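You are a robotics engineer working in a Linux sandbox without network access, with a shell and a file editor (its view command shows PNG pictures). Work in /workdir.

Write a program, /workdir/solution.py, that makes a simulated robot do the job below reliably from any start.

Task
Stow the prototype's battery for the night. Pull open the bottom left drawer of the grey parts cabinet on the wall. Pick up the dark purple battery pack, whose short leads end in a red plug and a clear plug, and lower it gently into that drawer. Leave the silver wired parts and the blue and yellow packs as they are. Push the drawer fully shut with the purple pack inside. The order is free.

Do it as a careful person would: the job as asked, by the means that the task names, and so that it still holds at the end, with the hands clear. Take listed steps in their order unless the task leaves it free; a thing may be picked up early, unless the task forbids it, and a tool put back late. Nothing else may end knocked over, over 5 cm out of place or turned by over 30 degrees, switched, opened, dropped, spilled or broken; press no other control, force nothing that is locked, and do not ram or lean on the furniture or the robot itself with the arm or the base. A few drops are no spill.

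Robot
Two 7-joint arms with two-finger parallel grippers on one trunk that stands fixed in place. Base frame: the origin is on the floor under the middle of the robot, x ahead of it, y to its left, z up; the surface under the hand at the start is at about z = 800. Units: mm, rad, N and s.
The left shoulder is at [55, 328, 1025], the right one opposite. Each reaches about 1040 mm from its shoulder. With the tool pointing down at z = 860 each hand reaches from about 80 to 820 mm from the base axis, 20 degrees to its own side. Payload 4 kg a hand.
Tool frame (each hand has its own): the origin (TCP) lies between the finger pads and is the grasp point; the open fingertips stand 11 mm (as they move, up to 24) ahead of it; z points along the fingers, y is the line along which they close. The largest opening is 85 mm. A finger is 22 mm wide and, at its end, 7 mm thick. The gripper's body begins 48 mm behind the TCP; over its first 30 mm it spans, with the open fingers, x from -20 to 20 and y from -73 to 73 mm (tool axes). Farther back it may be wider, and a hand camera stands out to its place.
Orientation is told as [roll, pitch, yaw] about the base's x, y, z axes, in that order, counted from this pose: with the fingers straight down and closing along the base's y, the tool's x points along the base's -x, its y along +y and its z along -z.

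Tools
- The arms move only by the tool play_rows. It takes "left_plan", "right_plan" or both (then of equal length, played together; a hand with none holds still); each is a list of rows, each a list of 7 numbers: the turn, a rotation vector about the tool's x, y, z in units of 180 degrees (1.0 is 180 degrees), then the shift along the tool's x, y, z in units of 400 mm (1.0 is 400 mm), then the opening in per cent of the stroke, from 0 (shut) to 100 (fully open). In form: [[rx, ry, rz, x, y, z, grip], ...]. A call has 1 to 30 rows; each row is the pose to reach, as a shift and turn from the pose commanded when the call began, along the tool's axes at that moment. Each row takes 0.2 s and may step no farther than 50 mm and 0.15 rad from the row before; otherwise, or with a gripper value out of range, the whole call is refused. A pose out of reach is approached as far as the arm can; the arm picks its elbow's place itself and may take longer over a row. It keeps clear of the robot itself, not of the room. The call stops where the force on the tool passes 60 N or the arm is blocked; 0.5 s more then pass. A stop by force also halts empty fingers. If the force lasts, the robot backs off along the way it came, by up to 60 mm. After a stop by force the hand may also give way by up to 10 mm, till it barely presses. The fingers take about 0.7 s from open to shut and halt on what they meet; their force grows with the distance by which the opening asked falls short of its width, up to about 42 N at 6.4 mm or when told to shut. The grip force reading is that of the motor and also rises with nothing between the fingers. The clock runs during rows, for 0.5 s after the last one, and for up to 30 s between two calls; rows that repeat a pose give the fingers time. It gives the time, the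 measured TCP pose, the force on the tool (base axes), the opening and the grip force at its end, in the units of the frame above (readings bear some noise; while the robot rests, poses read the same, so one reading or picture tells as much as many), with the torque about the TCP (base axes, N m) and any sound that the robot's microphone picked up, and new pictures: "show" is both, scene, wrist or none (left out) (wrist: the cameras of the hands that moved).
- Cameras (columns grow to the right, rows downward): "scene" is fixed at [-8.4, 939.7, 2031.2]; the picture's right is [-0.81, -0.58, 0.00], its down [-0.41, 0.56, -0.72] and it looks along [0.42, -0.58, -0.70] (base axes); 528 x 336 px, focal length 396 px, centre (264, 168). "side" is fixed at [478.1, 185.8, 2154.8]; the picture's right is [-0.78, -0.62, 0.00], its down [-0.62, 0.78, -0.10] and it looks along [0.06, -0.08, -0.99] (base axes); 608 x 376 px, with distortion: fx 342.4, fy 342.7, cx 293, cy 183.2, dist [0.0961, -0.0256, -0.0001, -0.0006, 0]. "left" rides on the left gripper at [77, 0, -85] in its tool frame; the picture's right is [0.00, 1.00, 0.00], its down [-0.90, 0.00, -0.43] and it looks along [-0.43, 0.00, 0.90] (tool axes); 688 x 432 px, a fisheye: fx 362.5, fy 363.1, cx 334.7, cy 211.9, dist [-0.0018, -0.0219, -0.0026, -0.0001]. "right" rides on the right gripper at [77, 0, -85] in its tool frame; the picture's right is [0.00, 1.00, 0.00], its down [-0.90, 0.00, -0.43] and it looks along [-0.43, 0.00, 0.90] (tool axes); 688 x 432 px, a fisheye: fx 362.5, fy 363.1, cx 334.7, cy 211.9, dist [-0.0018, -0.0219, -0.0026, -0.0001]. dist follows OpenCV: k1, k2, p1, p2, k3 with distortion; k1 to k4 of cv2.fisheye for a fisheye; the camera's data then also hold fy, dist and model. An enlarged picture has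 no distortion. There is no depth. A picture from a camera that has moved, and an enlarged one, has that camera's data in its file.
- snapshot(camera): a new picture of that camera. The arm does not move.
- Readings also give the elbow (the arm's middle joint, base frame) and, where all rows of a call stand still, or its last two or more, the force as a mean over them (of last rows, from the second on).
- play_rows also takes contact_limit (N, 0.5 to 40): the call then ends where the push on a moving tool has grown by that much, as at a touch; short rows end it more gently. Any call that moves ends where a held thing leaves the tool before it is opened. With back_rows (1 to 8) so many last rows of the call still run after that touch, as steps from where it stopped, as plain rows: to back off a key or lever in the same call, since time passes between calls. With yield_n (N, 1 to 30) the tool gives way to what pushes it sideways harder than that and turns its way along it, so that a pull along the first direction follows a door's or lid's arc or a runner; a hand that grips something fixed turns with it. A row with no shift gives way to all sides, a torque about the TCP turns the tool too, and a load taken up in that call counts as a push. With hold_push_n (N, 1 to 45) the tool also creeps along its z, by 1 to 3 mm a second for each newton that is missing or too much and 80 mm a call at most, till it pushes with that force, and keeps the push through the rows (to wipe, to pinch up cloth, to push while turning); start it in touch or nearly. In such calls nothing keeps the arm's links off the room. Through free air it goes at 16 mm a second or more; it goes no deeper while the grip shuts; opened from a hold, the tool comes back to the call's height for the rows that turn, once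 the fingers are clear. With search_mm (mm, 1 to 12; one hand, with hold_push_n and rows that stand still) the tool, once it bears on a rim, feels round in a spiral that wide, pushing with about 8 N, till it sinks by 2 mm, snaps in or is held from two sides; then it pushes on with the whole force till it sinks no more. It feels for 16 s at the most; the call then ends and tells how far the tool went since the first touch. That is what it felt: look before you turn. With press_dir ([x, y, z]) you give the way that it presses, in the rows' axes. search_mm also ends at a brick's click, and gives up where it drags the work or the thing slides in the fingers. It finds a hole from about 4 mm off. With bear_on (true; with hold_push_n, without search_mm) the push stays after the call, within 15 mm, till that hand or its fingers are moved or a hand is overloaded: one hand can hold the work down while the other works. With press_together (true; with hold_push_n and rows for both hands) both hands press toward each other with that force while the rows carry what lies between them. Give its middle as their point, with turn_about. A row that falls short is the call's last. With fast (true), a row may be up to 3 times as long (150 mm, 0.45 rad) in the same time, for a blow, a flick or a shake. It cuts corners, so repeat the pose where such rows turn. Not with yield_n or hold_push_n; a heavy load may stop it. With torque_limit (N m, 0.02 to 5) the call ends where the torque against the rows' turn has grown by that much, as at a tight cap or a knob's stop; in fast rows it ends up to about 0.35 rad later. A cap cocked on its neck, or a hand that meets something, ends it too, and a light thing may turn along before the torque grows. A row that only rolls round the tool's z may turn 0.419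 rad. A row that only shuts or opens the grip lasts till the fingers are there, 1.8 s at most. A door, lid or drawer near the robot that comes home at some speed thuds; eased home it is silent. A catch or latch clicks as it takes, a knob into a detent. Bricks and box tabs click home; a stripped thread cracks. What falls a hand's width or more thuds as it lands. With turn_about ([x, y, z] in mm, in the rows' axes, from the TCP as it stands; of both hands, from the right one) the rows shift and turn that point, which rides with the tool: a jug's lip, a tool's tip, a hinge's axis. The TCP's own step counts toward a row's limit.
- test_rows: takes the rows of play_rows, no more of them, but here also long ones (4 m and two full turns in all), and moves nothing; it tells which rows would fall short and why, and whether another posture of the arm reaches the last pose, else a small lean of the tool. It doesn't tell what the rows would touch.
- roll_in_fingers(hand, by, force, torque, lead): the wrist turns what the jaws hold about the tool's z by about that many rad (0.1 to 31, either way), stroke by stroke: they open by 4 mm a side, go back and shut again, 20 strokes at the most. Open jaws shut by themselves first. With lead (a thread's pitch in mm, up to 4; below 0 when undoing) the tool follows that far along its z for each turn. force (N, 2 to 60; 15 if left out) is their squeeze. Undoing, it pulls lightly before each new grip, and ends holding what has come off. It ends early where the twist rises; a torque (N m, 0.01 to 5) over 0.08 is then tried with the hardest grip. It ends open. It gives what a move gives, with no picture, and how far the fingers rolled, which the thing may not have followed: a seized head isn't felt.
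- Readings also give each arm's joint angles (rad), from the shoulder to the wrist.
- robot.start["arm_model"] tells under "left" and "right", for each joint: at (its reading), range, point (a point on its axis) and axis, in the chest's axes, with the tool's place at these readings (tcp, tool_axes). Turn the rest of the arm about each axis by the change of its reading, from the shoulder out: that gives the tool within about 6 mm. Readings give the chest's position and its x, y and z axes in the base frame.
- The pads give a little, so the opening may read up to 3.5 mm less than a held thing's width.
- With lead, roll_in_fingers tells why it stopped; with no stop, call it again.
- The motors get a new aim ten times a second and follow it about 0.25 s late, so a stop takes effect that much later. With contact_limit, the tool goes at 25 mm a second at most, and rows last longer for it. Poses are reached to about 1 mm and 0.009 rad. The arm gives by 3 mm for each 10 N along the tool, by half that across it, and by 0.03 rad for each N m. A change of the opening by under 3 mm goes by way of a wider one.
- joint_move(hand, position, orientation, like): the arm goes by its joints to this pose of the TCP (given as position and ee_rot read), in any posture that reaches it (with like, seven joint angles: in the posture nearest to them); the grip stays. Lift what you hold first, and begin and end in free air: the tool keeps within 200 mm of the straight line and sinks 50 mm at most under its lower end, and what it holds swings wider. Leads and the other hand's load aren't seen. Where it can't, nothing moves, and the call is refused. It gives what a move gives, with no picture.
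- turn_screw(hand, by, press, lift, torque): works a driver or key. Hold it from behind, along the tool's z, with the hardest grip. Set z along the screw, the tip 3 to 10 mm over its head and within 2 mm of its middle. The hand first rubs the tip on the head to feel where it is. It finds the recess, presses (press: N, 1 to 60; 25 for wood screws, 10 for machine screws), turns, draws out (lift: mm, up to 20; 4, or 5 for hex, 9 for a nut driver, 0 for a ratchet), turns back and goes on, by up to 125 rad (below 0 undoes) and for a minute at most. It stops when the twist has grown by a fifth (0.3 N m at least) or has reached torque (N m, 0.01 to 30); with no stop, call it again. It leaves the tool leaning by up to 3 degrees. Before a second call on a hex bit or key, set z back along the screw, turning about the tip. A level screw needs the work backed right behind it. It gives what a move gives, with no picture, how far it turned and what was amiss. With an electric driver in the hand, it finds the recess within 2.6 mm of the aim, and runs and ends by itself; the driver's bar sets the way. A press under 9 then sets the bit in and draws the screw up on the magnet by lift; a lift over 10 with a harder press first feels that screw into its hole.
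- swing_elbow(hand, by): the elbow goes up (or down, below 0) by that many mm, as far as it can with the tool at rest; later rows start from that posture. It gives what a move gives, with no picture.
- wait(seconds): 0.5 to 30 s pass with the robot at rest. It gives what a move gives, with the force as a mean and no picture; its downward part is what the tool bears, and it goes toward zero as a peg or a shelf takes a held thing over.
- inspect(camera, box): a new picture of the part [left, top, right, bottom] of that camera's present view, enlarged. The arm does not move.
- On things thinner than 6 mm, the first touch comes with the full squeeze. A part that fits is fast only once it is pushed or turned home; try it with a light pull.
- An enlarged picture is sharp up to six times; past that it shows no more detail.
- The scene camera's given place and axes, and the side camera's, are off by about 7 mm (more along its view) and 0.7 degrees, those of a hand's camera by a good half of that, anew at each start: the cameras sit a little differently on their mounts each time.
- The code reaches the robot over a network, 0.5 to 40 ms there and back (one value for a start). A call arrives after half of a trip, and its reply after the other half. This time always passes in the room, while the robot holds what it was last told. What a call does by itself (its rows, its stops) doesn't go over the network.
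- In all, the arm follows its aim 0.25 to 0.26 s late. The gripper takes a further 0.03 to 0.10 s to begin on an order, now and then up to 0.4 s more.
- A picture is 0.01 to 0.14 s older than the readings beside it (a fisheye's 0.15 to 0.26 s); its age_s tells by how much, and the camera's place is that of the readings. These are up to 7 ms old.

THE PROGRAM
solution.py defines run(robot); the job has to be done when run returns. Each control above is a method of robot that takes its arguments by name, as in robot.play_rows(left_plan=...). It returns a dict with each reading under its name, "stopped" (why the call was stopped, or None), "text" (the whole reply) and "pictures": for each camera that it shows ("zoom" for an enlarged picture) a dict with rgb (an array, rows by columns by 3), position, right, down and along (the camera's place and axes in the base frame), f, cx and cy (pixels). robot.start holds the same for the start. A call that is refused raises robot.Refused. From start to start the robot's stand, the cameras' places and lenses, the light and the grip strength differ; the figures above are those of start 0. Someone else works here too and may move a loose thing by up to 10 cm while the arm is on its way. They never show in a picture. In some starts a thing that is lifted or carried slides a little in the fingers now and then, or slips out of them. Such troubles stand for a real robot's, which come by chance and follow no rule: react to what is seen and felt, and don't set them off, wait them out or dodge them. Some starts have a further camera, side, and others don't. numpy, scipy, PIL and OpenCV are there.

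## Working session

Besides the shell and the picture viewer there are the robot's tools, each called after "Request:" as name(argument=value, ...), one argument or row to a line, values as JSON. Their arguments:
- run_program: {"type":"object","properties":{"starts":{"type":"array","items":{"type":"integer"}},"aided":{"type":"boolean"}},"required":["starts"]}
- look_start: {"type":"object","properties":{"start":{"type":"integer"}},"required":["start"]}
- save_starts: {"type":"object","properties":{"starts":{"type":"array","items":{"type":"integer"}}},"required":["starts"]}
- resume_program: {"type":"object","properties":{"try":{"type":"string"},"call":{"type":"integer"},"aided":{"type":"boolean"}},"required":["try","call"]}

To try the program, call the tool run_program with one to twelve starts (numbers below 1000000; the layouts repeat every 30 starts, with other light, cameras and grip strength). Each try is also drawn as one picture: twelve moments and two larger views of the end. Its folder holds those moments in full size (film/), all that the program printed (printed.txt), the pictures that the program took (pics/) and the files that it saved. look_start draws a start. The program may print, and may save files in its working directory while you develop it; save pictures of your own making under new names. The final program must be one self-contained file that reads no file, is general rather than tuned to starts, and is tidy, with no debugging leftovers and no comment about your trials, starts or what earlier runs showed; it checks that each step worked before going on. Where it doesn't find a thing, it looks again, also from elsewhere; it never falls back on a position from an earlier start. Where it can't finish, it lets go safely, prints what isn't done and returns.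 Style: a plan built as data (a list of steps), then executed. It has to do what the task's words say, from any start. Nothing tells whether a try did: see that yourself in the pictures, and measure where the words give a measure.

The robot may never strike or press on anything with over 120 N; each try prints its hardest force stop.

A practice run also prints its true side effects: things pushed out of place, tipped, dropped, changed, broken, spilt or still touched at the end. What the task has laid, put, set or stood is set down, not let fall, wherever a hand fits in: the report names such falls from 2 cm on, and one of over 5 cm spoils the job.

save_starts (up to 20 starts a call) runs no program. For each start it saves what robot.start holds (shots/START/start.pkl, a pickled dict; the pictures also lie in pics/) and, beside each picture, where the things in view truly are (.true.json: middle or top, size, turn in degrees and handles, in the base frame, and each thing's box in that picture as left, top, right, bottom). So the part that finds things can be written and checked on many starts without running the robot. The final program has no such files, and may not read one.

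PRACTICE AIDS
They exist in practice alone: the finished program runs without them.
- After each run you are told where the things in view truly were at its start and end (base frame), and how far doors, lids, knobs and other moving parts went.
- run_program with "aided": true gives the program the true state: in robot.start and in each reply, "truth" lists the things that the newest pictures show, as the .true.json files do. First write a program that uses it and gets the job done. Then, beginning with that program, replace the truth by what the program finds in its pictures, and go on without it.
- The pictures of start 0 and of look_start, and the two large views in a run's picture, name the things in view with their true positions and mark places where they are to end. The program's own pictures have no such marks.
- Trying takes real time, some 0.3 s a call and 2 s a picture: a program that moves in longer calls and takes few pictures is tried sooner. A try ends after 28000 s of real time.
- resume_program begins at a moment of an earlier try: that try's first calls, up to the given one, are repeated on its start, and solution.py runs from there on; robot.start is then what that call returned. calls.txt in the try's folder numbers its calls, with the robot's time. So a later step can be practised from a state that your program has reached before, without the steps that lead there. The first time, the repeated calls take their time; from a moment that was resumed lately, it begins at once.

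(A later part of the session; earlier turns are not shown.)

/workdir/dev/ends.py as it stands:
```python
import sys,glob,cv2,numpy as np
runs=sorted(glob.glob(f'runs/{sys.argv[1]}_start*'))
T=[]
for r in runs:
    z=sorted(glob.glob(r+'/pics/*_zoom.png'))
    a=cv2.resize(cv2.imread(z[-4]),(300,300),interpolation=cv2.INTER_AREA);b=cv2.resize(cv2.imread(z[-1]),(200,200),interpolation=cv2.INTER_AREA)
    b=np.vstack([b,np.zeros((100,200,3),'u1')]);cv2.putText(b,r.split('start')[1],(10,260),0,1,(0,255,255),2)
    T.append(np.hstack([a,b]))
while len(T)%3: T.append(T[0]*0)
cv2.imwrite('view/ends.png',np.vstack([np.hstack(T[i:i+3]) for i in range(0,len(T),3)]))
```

Request:
run_program(
  starts=[3000,3001,3002,3003,3004,3005,3006,3007,3008,3009,3010,3011],
)

```text
start 3000: the program ran to its end; ended at 246 s after 114 calls; force stops 0; side effects: none; picture: runs/041_start3000/film.png
truly, at the start (base frame, mm): bottom left parts cabinet drawer middle [955.0, 76.0, 1089.0], slid to 0.0 (shut 0.0, open 125.0); purple battery pack middle [619.0, 605.0, 843.0], turned -88.0 degrees; bottom left parts cabinet drawer inside top [956.0, 76.0, 1072.0], turned -90.0 degrees; parts dish middle [600.0, -295.0, 821.0], turned -90.0 degrees; bare spare frame middle [534.0, -130.0, 801.0], turned -20.0 degrees; red battery plug middle [608.0, 541.0, 846.0], turned 162.0 degrees; blue spare pack middle [620.0, 205.0, 808.0], turned 0.0 degrees
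truly, at the end (base frame, mm): bottom left parts cabinet drawer middle [955.0, 76.0, 1089.0], slid to -0.0 (shut 0.0, open 125.0); purple battery pack middle [962.0, 69.0, 1086.0], turned -28.0 degrees; parts dish middle [600.0, -295.0, 821.0], turned -90.0 degrees; bare spare frame middle [534.0, -130.0, 801.0], turned -20.0 degrees; blue spare pack middle [620.0, 205.0, 808.0], turned 0.0 degrees
truly, parts that move: bottom left parts cabinet drawer slides from 0 (shut) to 125 (open) mm: 0 at the start, 0 to 124.8 on the way, -0 at the end; parts scale tare button slides from 0 (shut) to 2 (open) mm: -0 at the start, -0 to -0 on the way, -0 at the end; programmer start key slides from 0 (shut) to 2 (open) mm: -0 at the start, -0 to -0 on the way, -0 at the end; programmer press arm turns from 0 (shut) to 100 (open) degrees: 100 at the start, 100 to 100 on the way, 100 at the end; third third parts cabinet drawer slides from 0 (shut) to 125 (open) mm: 0 at the start, 0 to 0 on the way, 0 at the end; bottom third parts cabinet drawer slides from 0 (shut) to 125 (open) mm: 0 at the start, 0 to 0 on the way, 0 at the end; sensor tester start key slides from 0 (shut) to 2 (open) mm: -0 at the start, -0 to -0 on the way, -0 at the end; sensor tester press arm turns from 0 (shut) to 100 (open) degrees: 100 at the start, 100 to 100 on the way, 100 at the end
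The purple pack is in the bottom left drawer, and the drawer is shut.

start 3001: the program ran to its end; ended at 250 s after 115 calls; force stops 0; side effects: none; picture: runs/041_start3001/film.png
truly, at the start (base frame, mm): bottom left parts cabinet drawer middle [955.0, 76.0, 1089.0], slid to 0.0 (shut 0.0, open 125.0); purple battery pack middle [619.0, 605.0, 843.0], turned -88.0 degrees; bottom left parts cabinet drawer inside top [956.0, 76.0, 1072.0], turned -90.0 degrees; parts dish middle [600.0, -295.0, 821.0], turned -90.0 degrees; bare spare frame middle [534.0, -130.0, 801.0], turned -20.0 degrees; red battery plug middle [608.0, 541.0, 846.0], turned 162.0 degrees; blue spare pack middle [620.0, 205.0, 808.0], turned 0.0 degrees
truly, at the end (base frame, mm): bottom left parts cabinet drawer middle [955.0, 76.0, 1089.0], slid to 0.0 (shut 0.0, open 125.0); purple battery pack middle [957.0, 68.0, 1086.0], turned -27.0 degrees; parts dish middle [600.0, -295.0, 821.0], turned -90.0 degrees; bare spare frame middle [534.0, -130.0, 801.0], turned -20.0 degrees; blue spare pack middle [620.0, 205.0, 808.0], turned 0.0 degrees
truly, parts that move: bottom left parts cabinet drawer slides from 0 (shut) to 125 (open) mm: 0 at the start, 0 to 124.8 on the way, 0 at the end; parts scale tare button slides from 0 (shut) to 2 (open) mm: -0 at the start, -0 to -0 on the way, -0 at the end; programmer start key slides from 0 (shut) to 2 (open) mm: -0 at the start, -0 to -0 on the way, -0 at the end; programmer press arm turns from 0 (shut) to 100 (open) degrees: 100 at the start, 100 to 100 on the way, 100 at the end; third third parts cabinet drawer slides from 0 (shut) to 125 (open) mm: 0 at the start, 0 to 0 on the way, 0 at the end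; bottom third parts cabinet drawer slides from 0 (shut) to 125 (open) mm: 0 at the start, 0 to 0 on the way, 0 at the end; third right parts cabinet drawer slides from 0 (shut) to 125 (open) mm: 0 at the start, 0 to 0 on the way, 0 at the end; sensor tester start key slides from 0 (shut) to 2 (open) mm: -0 at the start, -0 to -0 on the way, -0 at the end
The purple pack is in the bottom left drawer, and the drawer is shut.

start 3002: the program ran to its end; ended at 250 s after 115 calls; force stops 0; side effects: none; picture: runs/041_start3002/film.png
truly, at the start (base frame, mm): bottom left parts cabinet drawer middle [955.0, 76.0, 1089.0], slid to 0.0 (shut 0.0, open 125.0); purple battery pack middle [619.0, 605.0, 843.0], turned -88.0 degrees; bottom left parts cabinet drawer inside top [956.0, 76.0, 1072.0], turned -90.0 degrees; parts dish middle [600.0, -295.0, 821.0], turned -90.0 degrees; bare spare frame middle [534.0, -130.0, 801.0], turned -20.0 degrees; red battery plug middle [608.0, 541.0, 846.0], turned 162.0 degrees; blue spare pack middle [620.0, 205.0, 808.0], turned 0.0 degrees
truly, at the end (base frame, mm): bottom left parts cabinet drawer middle [955.0, 76.0, 1089.0], slid to 0.2 (shut 0.0, open 125.0); purple battery pack middle [961.0, 63.0, 1086.0], turned -20.0 degrees; parts dish middle [600.0, -295.0, 821.0], turned -90.0 degrees; bare spare frame middle [534.0, -130.0, 801.0], turned -20.0 degrees; blue spare pack middle [620.0, 205.0, 808.0], turned 0.0 degrees
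truly, parts that move: bottom left parts cabinet drawer slides from 0 (shut) to 125 (open) mm: 0 at the start, 0 to 124.8 on the way, 0.2 at the end; parts scale tare button slides from 0 (shut) to 2 (open) mm: -0 at the start, -0 to -0 on the way, -0 at the end; programmer press arm turns from 0 (shut) to 100 (open) degrees: 100 at the start, 100 to 100 on the way, 100 at the end; third third parts cabinet drawer slides from 0 (shut) to 125 (open) mm: 0 at the start, 0 to 0 on the way, 0 at the end; bottom third parts cabinet drawer slides from 0 (shut) to 125 (open) mm: 0 at the start, 0 to 0 on the way, 0 at the end; programmer start key slides from 0 (shut) to 2 (open) mm: -0 at the start, -0 to -0 on the way, -0 at the end; sensor tester start key slides from 0 (shut) to 2 (open) mm: -0 at the start, -0 to -0 on the way, -0 at the end; sensor tester press arm turns from 0 (shut) to 100 (open) degrees: 100 at the start, 100 to 100 on the way, 100 at the end
The purple pack is in the bottom left drawer, and the drawer is shut.

start 3003: the program ran to its end; ended at 252 s after 115 calls; force stops 0; side effects: none; picture: runs/041_start3003/film.png
truly, at the start (base frame, mm): bottom left parts cabinet drawer middle [955.0, 76.0, 1089.0], slid to 0.0 (shut 0.0, open 125.0); purple battery pack middle [619.0, 605.0, 843.0], turned -88.0 degrees; blue spare pack middle [620.0, 205.0, 808.0], turned 0.0 degrees; red battery plug middle [608.0, 541.0, 846.0], turned 162.0 degrees; parts dish middle [600.0, -295.0, 821.0], turned -90.0 degrees; steel charging tray middle [715.0, 278.0, 809.0], turned -90.0 degrees; red spare pack lead middle [686.0, 211.0, 803.0]; yellow spare pack middle [620.0, 135.0, 808.0], turned 0.0 degrees; black spare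 pack lead middle [686.0, 199.0, 803.0]; red pack lead middle [625.0, 598.0, 852.0]; black pack lead middle [624.0, 598.0, 851.0]; bare spare frame middle [534.0, -130.0, 801.0], turned -20.0 degrees; sleeved voltage regulator middle [645.0, 605.0, 840.0], turned -90.0 degrees; red spare pack lead middle [686.0, 141.0, 803.0]; axle carrier middle [626.0, 607.0, 823.0], turned -89.0 degrees; black spare pack lead middle [686.0, 129.0, 803.0]
truly, at the end (base frame, mm): bottom left parts cabinet drawer middle [955.0, 76.0, 1089.0], slid to 0.0 (shut 0.0, open 125.0); purple battery pack middle [960.0, 70.0, 1086.0], turned -27.0 degrees; blue spare pack middle [620.0, 205.0, 808.0], turned 0.0 degrees; parts dish middle [600.0, -295.0, 821.0], turned -90.0 degrees; steel charging tray middle [715.0, 278.0, 809.0], turned -90.0 degrees; red spare pack lead middle [686.0, 211.0, 803.0]; yellow spare pack middle [620.0, 135.0, 808.0], turned 0.0 degrees; black spare pack lead middle [686.0, 199.0, 803.0]; bare spare frame middle [534.0, -130.0, 801.0], turned -20.0 degrees; sleeved voltage regulator middle [646.0, 605.0, 841.0], turned -89.0 degrees; blue spare pack's plug middle [729.0, 205.0, 802.0], turned -90.0 degrees; red spare pack lead middle [686.0, 141.0, 803.0]; axle carrier middle [628.0, 607.0, 823.0], turned -87.0 degrees; black spare pack lead middle [686.0, 129.0, 803.0]; yellow spare pack's plug middle [729.0, 135.0, 802.0], turned -90.0 degrees
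truly, parts that move: bottom left parts cabinet drawer slides from 0 (shut) to 125 (open) mm: 0 at the start, 0 to 124.8 on the way, 0 at the end; programmer start key slides from 0 (shut) to 2 (open) mm: -0 at the start, -0 to -0 on the way, -0 at the end; programmer press arm turns from 0 (shut) to 100 (open) degrees: 100 at the start, 100 to 100 on the way, 100 at the end; sensor tester start key slides from 0 (shut) to 2 (open) mm: -0 at the start, -0 to -0 on the way, -0 at the end; sensor tester press arm turns from 0 (shut) to 100 (open) degrees: 100 at the start, 100 to 100 on the way, 100 at the end; bottom second parts cabinet drawer slides from 0 (shut) to 125 (open) mm: 0 at the start, 0 to 0 on the way, 0 at the end; third second parts cabinet drawer slides from 0 (shut) to 125 (open) mm: 0 at the start, 0 to 0 on the way, 0 at the end; third left parts cabinet drawer slides from 0 (shut) to 125 (open) mm: 0 at the start, 0 to 0 on the way, 0 at the end
The purple pack is in the bottom left drawer, and the drawer is shut.

start 3004: the program ran to its end; ended at 333 s after 154 calls; force stops 0; side effects: none; picture: runs/041_start3004/film.png
truly, at the start (base frame, mm): bottom left parts cabinet drawer middle [955.0, 76.0, 1089.0], slid to 0.0 (shut 0.0, open 125.0); purple battery pack middle [619.0, 605.0, 843.0], turned -88.0 degrees; bottom left parts cabinet drawer inside top [956.0, 76.0, 1072.0], turned -90.0 degrees; parts dish middle [600.0, -295.0, 821.0], turned -90.0 degrees; bare spare frame middle [534.0, -130.0, 801.0], turned -20.0 degrees; red battery plug middle [608.0, 541.0, 846.0], turned 162.0 degrees; blue spare pack middle [620.0, 205.0, 808.0], turned 0.0 degrees
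truly, at the end (base frame, mm): bottom left parts cabinet drawer middle [955.0, 76.0, 1089.0], slid to 0.0 (shut 0.0, open 125.0); purple battery pack middle [962.0, 67.0, 1086.0], turned -27.0 degrees; parts dish middle [600.0, -295.0, 821.0], turned -90.0 degrees; bare spare frame middle [534.0, -130.0, 801.0], turned -20.0 degrees; blue spare pack middle [620.0, 205.0, 808.0], turned 0.0 degrees
truly, parts that move: bottom left parts cabinet drawer slides from 0 (shut) to 125 (open) mm: 0 at the start, 0 to 124.8 on the way, 0 at the end; parts scale tare button slides from 0 (shut) to 2 (open) mm: -0 at the start, -0 to -0 on the way, -0 at the end; programmer start key slides from 0 (shut) to 2 (open) mm: -0 at the start, -0 to -0 on the way, -0 at the end; programmer press arm turns from 0 (shut) to 100 (open) degrees: 100 at the start, 100 to 100 on the way, 100 at the end; third third parts cabinet drawer slides from 0 (shut) to 125 (open) mm: 0 at the start, 0 to 0 on the way, 0 at the end; bottom third parts cabinet drawer slides from 0 (shut) to 125 (open) mm: 0 at the start, 0 to 0 on the way, 0 at the end; sensor tester start key slides from 0 (shut) to 2 (open) mm: -0 at the start, -0 to -0 on the way, -0 at the end; sensor tester press arm turns from 0 (shut) to 100 (open) degrees: 100 at the start, 100 to 100 on the way, 100 at the end
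Could not stand the pack on a clear patch: the left hand was stopped in row 18 (left hand): the held thing left the tool.
The purple pack is in the bottom left drawer, and the drawer is shut.

start 3005: the program ran to its end; ended at 248 s after 114 calls; force stops 0; side effects: none; picture: runs/041_start3005/film.png
truly, at the start (base frame, mm): bottom left parts cabinet drawer middle [955.0, 76.0, 1089.0], slid to 0.0 (shut 0.0, open 125.0); purple battery pack middle [619.0, 605.0, 843.0], turned -88.0 degrees; bottom left parts cabinet drawer inside top [956.0, 76.0, 1072.0], turned -90.0 degrees; parts dish middle [600.0, -295.0, 821.0], turned -90.0 degrees; bare spare frame middle [534.0, -130.0, 801.0], turned -20.0 degrees; red battery plug middle [608.0, 541.0, 846.0], turned 162.0 degrees; blue spare pack middle [620.0, 205.0, 808.0], turned 0.0 degrees
truly, at the end (base frame, mm): bottom left parts cabinet drawer middle [955.0, 76.0, 1089.0], slid to 0.0 (shut 0.0, open 125.0); purple battery pack middle [958.0, 67.0, 1086.0], turned -27.0 degrees; parts dish middle [600.0, -295.0, 821.0], turned -90.0 degrees; bare spare frame middle [534.0, -130.0, 801.0], turned -20.0 degrees; blue spare pack middle [620.0, 205.0, 808.0], turned 0.0 degrees
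truly, parts that move: bottom left parts cabinet drawer slides from 0 (shut) to 125 (open) mm: 0 at the start, 0 to 124.8 on the way, 0 at the end; parts scale tare button slides from 0 (shut) to 2 (open) mm: -0 at the start, -0 to -0 on the way, -0 at the end; programmer start key slides from 0 (shut) to 2 (open) mm: -0 at the start, -0 to -0 on the way, -0 at the end; programmer press arm turns from 0 (shut) to 100 (open) degrees: 100 at the start, 100 to 100 on the way, 100 at the end; third third parts cabinet drawer slides from 0 (shut) to 125 (open) mm: 0 at the start, 0 to 0 on the way, 0 at the end; bottom third parts cabinet drawer slides from 0 (shut) to 125 (open) mm: 0 at the start, 0 to 0 on the way, 0 at the end; third right parts cabinet drawer slides from 0 (shut) to 125 (open) mm: 0 at the start, 0 to 0 on the way, 0 at the end; sensor tester start key slides from 0 (shut) to 2 (open) mm: -0 at the start, -0 to -0 on the way, -0 at the end
The purple pack is in the bottom left drawer, and the drawer is shut.

start 3006: the program ran to its end; ended at 254 s after 115 calls; force stops 0; side effects: none; picture: runs/041_start3006/film.png
truly, at the start (base frame, mm): bottom left parts cabinet drawer middle [955.0, 76.0, 1089.0], slid to 0.0 (shut 0.0, open 125.0); purple battery pack middle [619.0, 605.0, 843.0], turned -88.0 degrees; bottom left parts cabinet drawer inside top [956.0, 76.0, 1072.0], turned -90.0 degrees; parts dish middle [600.0, -295.0, 821.0], turned -90.0 degrees; bare spare frame middle [534.0, -130.0, 801.0], turned -20.0 degrees; red battery plug middle [608.0, 541.0, 846.0], turned 162.0 degrees; blue spare pack middle [620.0, 205.0, 808.0], turned 0.0 degrees
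truly, at the end (base frame, mm): bottom left parts cabinet drawer middle [955.0, 76.0, 1089.0], slid to -0.0 (shut 0.0, open 125.0); purple battery pack middle [961.0, 70.0, 1086.0], turned -27.0 degrees; parts dish middle [600.0, -295.0, 821.0], turned -90.0 degrees; bare spare frame middle [534.0, -130.0, 801.0], turned -20.0 degrees; blue spare pack middle [620.0, 205.0, 808.0], turned 0.0 degrees
truly, parts that move: bottom left parts cabinet drawer slides from 0 (shut) to 125 (open) mm: 0 at the start, 0 to 124.8 on the way, -0 at the end; parts scale tare button slides from 0 (shut) to 2 (open) mm: -0 at the start, -0 to -0 on the way, -0 at the end; programmer start key slides from 0 (shut) to 2 (open) mm: -0 at the start, -0 to -0 on the way, -0 at the end; programmer press arm turns from 0 (shut) to 100 (open) degrees: 100 at the start, 100 to 100 on the way, 100 at the end; third third parts cabinet drawer slides from 0 (shut) to 125 (open) mm: 0 at the start, 0 to 0 on the way, 0 at the end; bottom third parts cabinet drawer slides from 0 (shut) to 125 (open) mm: 0 at the start, 0 to 0 on the way, 0 at the end; third right parts cabinet drawer slides from 0 (shut) to 125 (open) mm: 0 at the start, 0 to 0 on the way, 0 at the end; sensor tester start key slides from 0 (shut) to 2 (open) mm: -0 at the start, -0 to -0 on the way, -0 at the end
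The purple pack is in the bottom left drawer, and the drawer is shut.

start 3007: the program ran to its end; ended at 249 s after 116 calls; force stops 0; side effects: none; picture: runs/041_start3007/film.png
truly, at the start (base frame, mm): bottom left parts cabinet drawer middle [955.0, 76.0, 1089.0], slid to 0.0 (shut 0.0, open 125.0); purple battery pack middle [619.0, 605.0, 843.0], turned -88.0 degrees; bottom left parts cabinet drawer inside top [956.0, 76.0, 1072.0], turned -90.0 degrees; parts dish middle [600.0, -295.0, 821.0], turned -90.0 degrees; bare spare frame middle [534.0, -130.0, 801.0], turned -20.0 degrees; red battery plug middle [608.0, 541.0, 846.0], turned 162.0 degrees; blue spare pack middle [620.0, 205.0, 808.0], turned 0.0 degrees
truly, at the end (base frame, mm): bottom left parts cabinet drawer middle [955.0, 76.0, 1089.0], slid to -0.0 (shut 0.0, open 125.0); purple battery pack middle [960.0, 71.0, 1086.0], turned -27.0 degrees; parts dish middle [600.0, -295.0, 821.0], turned -90.0 degrees; bare spare frame middle [534.0, -130.0, 801.0], turned -20.0 degrees; blue spare pack middle [620.0, 205.0, 808.0], turned 0.0 degrees
truly, parts that move: bottom left parts cabinet drawer slides from 0 (shut) to 125 (open) mm: 0 at the start, 0 to 124.8 on the way, -0 at the end; parts scale tare button slides from 0 (shut) to 2 (open) mm: -0 at the start, -0 to -0 on the way, -0 at the end; programmer start key slides from 0 (shut) to 2 (open) mm: -0 at the start, -0 to -0 on the way, -0 at the end; programmer press arm turns from 0 (shut) to 100 (open) degrees: 100 at the start, 100 to 100 on the way, 100 at the end; third third parts cabinet drawer slides from 0 (shut) to 125 (open) mm: 0 at the start, 0 to 0 on the way, 0 at the end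; bottom third parts cabinet drawer slides from 0 (shut) to 125 (open) mm: 0 at the start, 0 to 0 on the way, 0 at the end; sensor tester start key slides from 0 (shut) to 2 (open) mm: -0 at the start, -0 to -0 on the way, -0 at the end; sensor tester press arm turns from 0 (shut) to 100 (open) degrees: 100 at the start, 100 to 100 on the way, 100 at the end
The purple pack is in the bottom left drawer, and the drawer is shut.

start 3008: the program ran to its end; ended at 251 s after 116 calls; force stops 0; side effects: none; picture: runs/041_start3008/film.png
truly, at the start (base frame, mm): bottom left parts cabinet drawer middle [955.0, 76.0, 1089.0], slid to 0.0 (shut 0.0, open 125.0); purple battery pack middle [619.0, 605.0, 843.0], turned -88.0 degrees; bottom left parts cabinet drawer inside top [956.0, 76.0, 1072.0], turned -90.0 degrees; parts dish middle [600.0, -295.0, 821.0], turned -90.0 degrees; bare spare frame middle [534.0, -130.0, 801.0], turned -20.0 degrees; red battery plug middle [608.0, 541.0, 846.0], turned 162.0 degrees; blue spare pack middle [620.0, 205.0, 808.0], turned 0.0 degrees
truly, at the end (base frame, mm): bottom left parts cabinet drawer middle [955.0, 76.0, 1089.0], slid to 0.1 (shut 0.0, open 125.0); purple battery pack middle [960.0, 66.0, 1086.0], turned -28.0 degrees; parts dish middle [600.0, -295.0, 821.0], turned -90.0 degrees; bare spare frame middle [534.0, -130.0, 801.0], turned -20.0 degrees; blue spare pack middle [620.0, 205.0, 808.0], turned 0.0 degrees
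truly, parts that move: bottom left parts cabinet drawer slides from 0 (shut) to 125 (open) mm: 0 at the start, 0 to 124.8 on the way, 0.1 at the end; parts scale tare button slides from 0 (shut) to 2 (open) mm: -0 at the start, -0 to -0 on the way, -0 at the end; programmer start key slides from 0 (shut) to 2 (open) mm: -0 at the start, -0 to -0 on the way, -0 at the end; programmer press arm turns from 0 (shut) to 100 (open) degrees: 100 at the start, 100 to 100 on the way, 100 at the end; third third parts cabinet drawer slides from 0 (shut) to 125 (open) mm: 0 at the start, 0 to 0 on the way, 0 at the end; sensor tester start key slides from 0 (shut) to 2 (open) mm: -0 at the start, -0 to -0 on the way, -0 at the end; sensor tester press arm turns from 0 (shut) to 100 (open) degrees: 100 at the start, 100 to 100 on the way, 100 at the end; bottom second parts cabinet drawer slides from 0 (shut) to 125 (open) mm: 0 at the start, 0 to 0 on the way, 0 at the end
The purple pack is in the bottom left drawer, and the drawer is shut.

start 3009: the program ran to its end; ended at 433 s after 220 calls; force stops 0; side effects: none; picture: runs/041_start3009/film.png
truly, at the start (base frame, mm): bottom left parts cabinet drawer middle [955.0, 76.0, 1089.0], slid to 0.0 (shut 0.0, open 125.0); purple battery pack middle [619.0, 605.0, 843.0], turned -88.0 degrees; bottom left parts cabinet drawer inside top [956.0, 76.0, 1072.0], turned -90.0 degrees; parts dish middle [600.0, -295.0, 821.0], turned -90.0 degrees; bare spare frame middle [534.0, -130.0, 801.0], turned -20.0 degrees; red battery plug middle [608.0, 541.0, 846.0], turned 162.0 degrees; blue spare pack middle [620.0, 205.0, 808.0], turned 0.0 degrees
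truly, at the end (base frame, mm): bottom left parts cabinet drawer middle [955.0, 76.0, 1089.0], slid to 0.1 (shut 0.0, open 125.0); purple battery pack middle [958.0, 65.0, 1086.0], turned -26.0 degrees; parts dish middle [600.0, -295.0, 821.0], turned -90.0 degrees; bare spare frame middle [534.0, -130.0, 801.0], turned -20.0 degrees; blue spare pack middle [620.0, 205.0, 808.0], turned 0.0 degrees
truly, parts that move: bottom left parts cabinet drawer slides from 0 (shut) to 125 (open) mm: 0 at the start, 0 to 124.8 on the way, 0.1 at the end; parts scale tare button slides from 0 (shut) to 2 (open) mm: -0 at the start, -0 to -0 on the way, -0 at the end; programmer start key slides from 0 (shut) to 2 (open) mm: -0 at the start, -0 to -0 on the way, -0 at the end; programmer press arm turns from 0 (shut) to 100 (open) degrees: 100 at the start, 100 to 100 on the way, 100 at the end; third third parts cabinet drawer slides from 0 (shut) to 125 (open) mm: 0 at the start, 0 to 0 on the way, 0 at the end; bottom third parts cabinet drawer slides from 0 (shut) to 125 (open) mm: 0 at the start, 0 to 0 on the way, 0 at the end; third right parts cabinet drawer slides from 0 (shut) to 125 (open) mm: 0 at the start, 0 to 0 on the way, 0 at the end; sensor tester start key slides from 0 (shut) to 2 (open) mm: -0 at the start, -0 to -0 on the way, -0 at the end
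Could not stand the pack on a clear patch: the left hand was stopped in row 10 (left hand): the held thing left the tool.
Could not pick the pack up: the left hand was stopped in row 8 (left hand): the held thing left the tool.
The purple pack is in the bottom left drawer, and the drawer is shut.

start 3010: the program ran to its end; ended at 248 s after 116 calls; force stops 0; side effects: none; picture: runs/041_start3010/film.png
truly, at the start (base frame, mm): bottom left parts cabinet drawer middle [955.0, 76.0, 1089.0], slid to 0.0 (shut 0.0, open 125.0); purple battery pack middle [619.0, 605.0, 843.0], turned -88.0 degrees; bottom left parts cabinet drawer inside top [956.0, 76.0, 1072.0], turned -90.0 degrees; parts dish middle [600.0, -295.0, 821.0], turned -90.0 degrees; bare spare frame middle [534.0, -130.0, 801.0], turned -20.0 degrees; red battery plug middle [608.0, 541.0, 846.0], turned 162.0 degrees; blue spare pack middle [620.0, 205.0, 808.0], turned 0.0 degrees
truly, at the end (base frame, mm): bottom left parts cabinet drawer middle [955.0, 76.0, 1089.0], slid to 0.2 (shut 0.0, open 125.0); purple battery pack middle [957.0, 70.0, 1086.0], turned -26.0 degrees; parts dish middle [600.0, -295.0, 821.0], turned -90.0 degrees; bare spare frame middle [534.0, -130.0, 801.0], turned -20.0 degrees; blue spare pack middle [620.0, 205.0, 808.0], turned 0.0 degrees
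truly, parts that move: bottom left parts cabinet drawer slides from 0 (shut) to 125 (open) mm: 0 at the start, 0 to 124.8 on the way, 0.2 at the end; parts scale tare button slides from 0 (shut) to 2 (open) mm: -0 at the start, -0 to -0 on the way, -0 at the end; programmer start key slides from 0 (shut) to 2 (open) mm: -0 at the start, -0 to -0 on the way, -0 at the end; programmer press arm turns from 0 (shut) to 100 (open) degrees: 100 at the start, 100 to 100 on the way, 100 at the end; third third parts cabinet drawer slides from 0 (shut) to 125 (open) mm: 0 at the start, 0 to 0 on the way, 0 at the end; bottom third parts cabinet drawer slides from 0 (shut) to 125 (open) mm: 0 at the start, 0 to 0 on the way, 0 at the end; third right parts cabinet drawer slides from 0 (shut) to 125 (open) mm: 0 at the start, 0 to 0 on the way, 0 at the end; sensor tester start key slides from 0 (shut) to 2 (open) mm: -0 at the start, -0 to -0 on the way, -0 at the end
The purple pack is in the bottom left drawer, and the drawer is shut.

start 3011: the program ran to its end; ended at 246 s after 114 calls; force stops 0; side effects: none; picture: runs/041_start3011/film.png
truly, at the start (base frame, mm): bottom left parts cabinet drawer middle [955.0, 76.0, 1089.0], slid to 0.0 (shut 0.0, open 125.0); purple battery pack middle [619.0, 605.0, 843.0], turned -88.0 degrees; parts dish middle [600.0, -295.0, 821.0], turned -90.0 degrees; bare spare frame middle [534.0, -130.0, 801.0], turned -20.0 degrees; red battery plug middle [608.0, 541.0, 846.0], turned 162.0 degrees; blue spare pack middle [620.0, 205.0, 808.0], turned 0.0 degrees
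truly, at the end (base frame, mm): bottom left parts cabinet drawer middle [955.0, 76.0, 1089.0], slid to 0.0 (shut 0.0, open 125.0); purple battery pack middle [959.0, 68.0, 1086.0], turned -21.0 degrees; parts dish middle [600.0, -295.0, 821.0], turned -90.0 degrees; bare spare frame middle [534.0, -130.0, 801.0], turned -20.0 degrees; blue spare pack middle [620.0, 205.0, 808.0], turned 0.0 degrees
truly, parts that move: bottom left parts cabinet drawer slides from 0 (shut) to 125 (open) mm: 0 at the start, 0 to 124.8 on the way, 0 at the end; parts scale tare button slides from 0 (shut) to 2 (open) mm: -0 at the start, -0 to -0 on the way, -0 at the end; programmer press arm turns from 0 (shut) to 100 (open) degrees: 100 at the start, 100 to 100 on the way, 100 at the end; third third parts cabinet drawer slides from 0 (shut) to 125 (open) mm: 0 at the start, 0 to 0 on the way, 0 at the end; bottom third parts cabinet drawer slides from 0 (shut) to 125 (open) mm: 0 at the start, 0 to 0 on the way, 0 at the end; third right parts cabinet drawer slides from 0 (shut) to 125 (open) mm: 0 at the start, 0 to 0 on the way, 0 at the end; bottom right parts cabinet drawer slides from 0 (shut) to 125 (open) mm: 0 at the start, 0 to 0 on the way, 0 at the end; second third parts cabinet drawer slides from 0 (shut) to 125 (open) mm: 0 at the start, 0 to 0 on the way, 0 at the end
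The purple pack is in the bottom left drawer, and the drawer is shut.
```

```bash
cd /workdir && python dev/ends.py 041 && grep -n "open(" solution.py
```

```text
851:    def drawer_is_open(self):
968:        if not (stopped and self.drawer_is_open()):
1089:        if pack is None and self.drawer_is_open():
1214:        if not (self.pack_is_ready() and self.drawer_is_open()):
```

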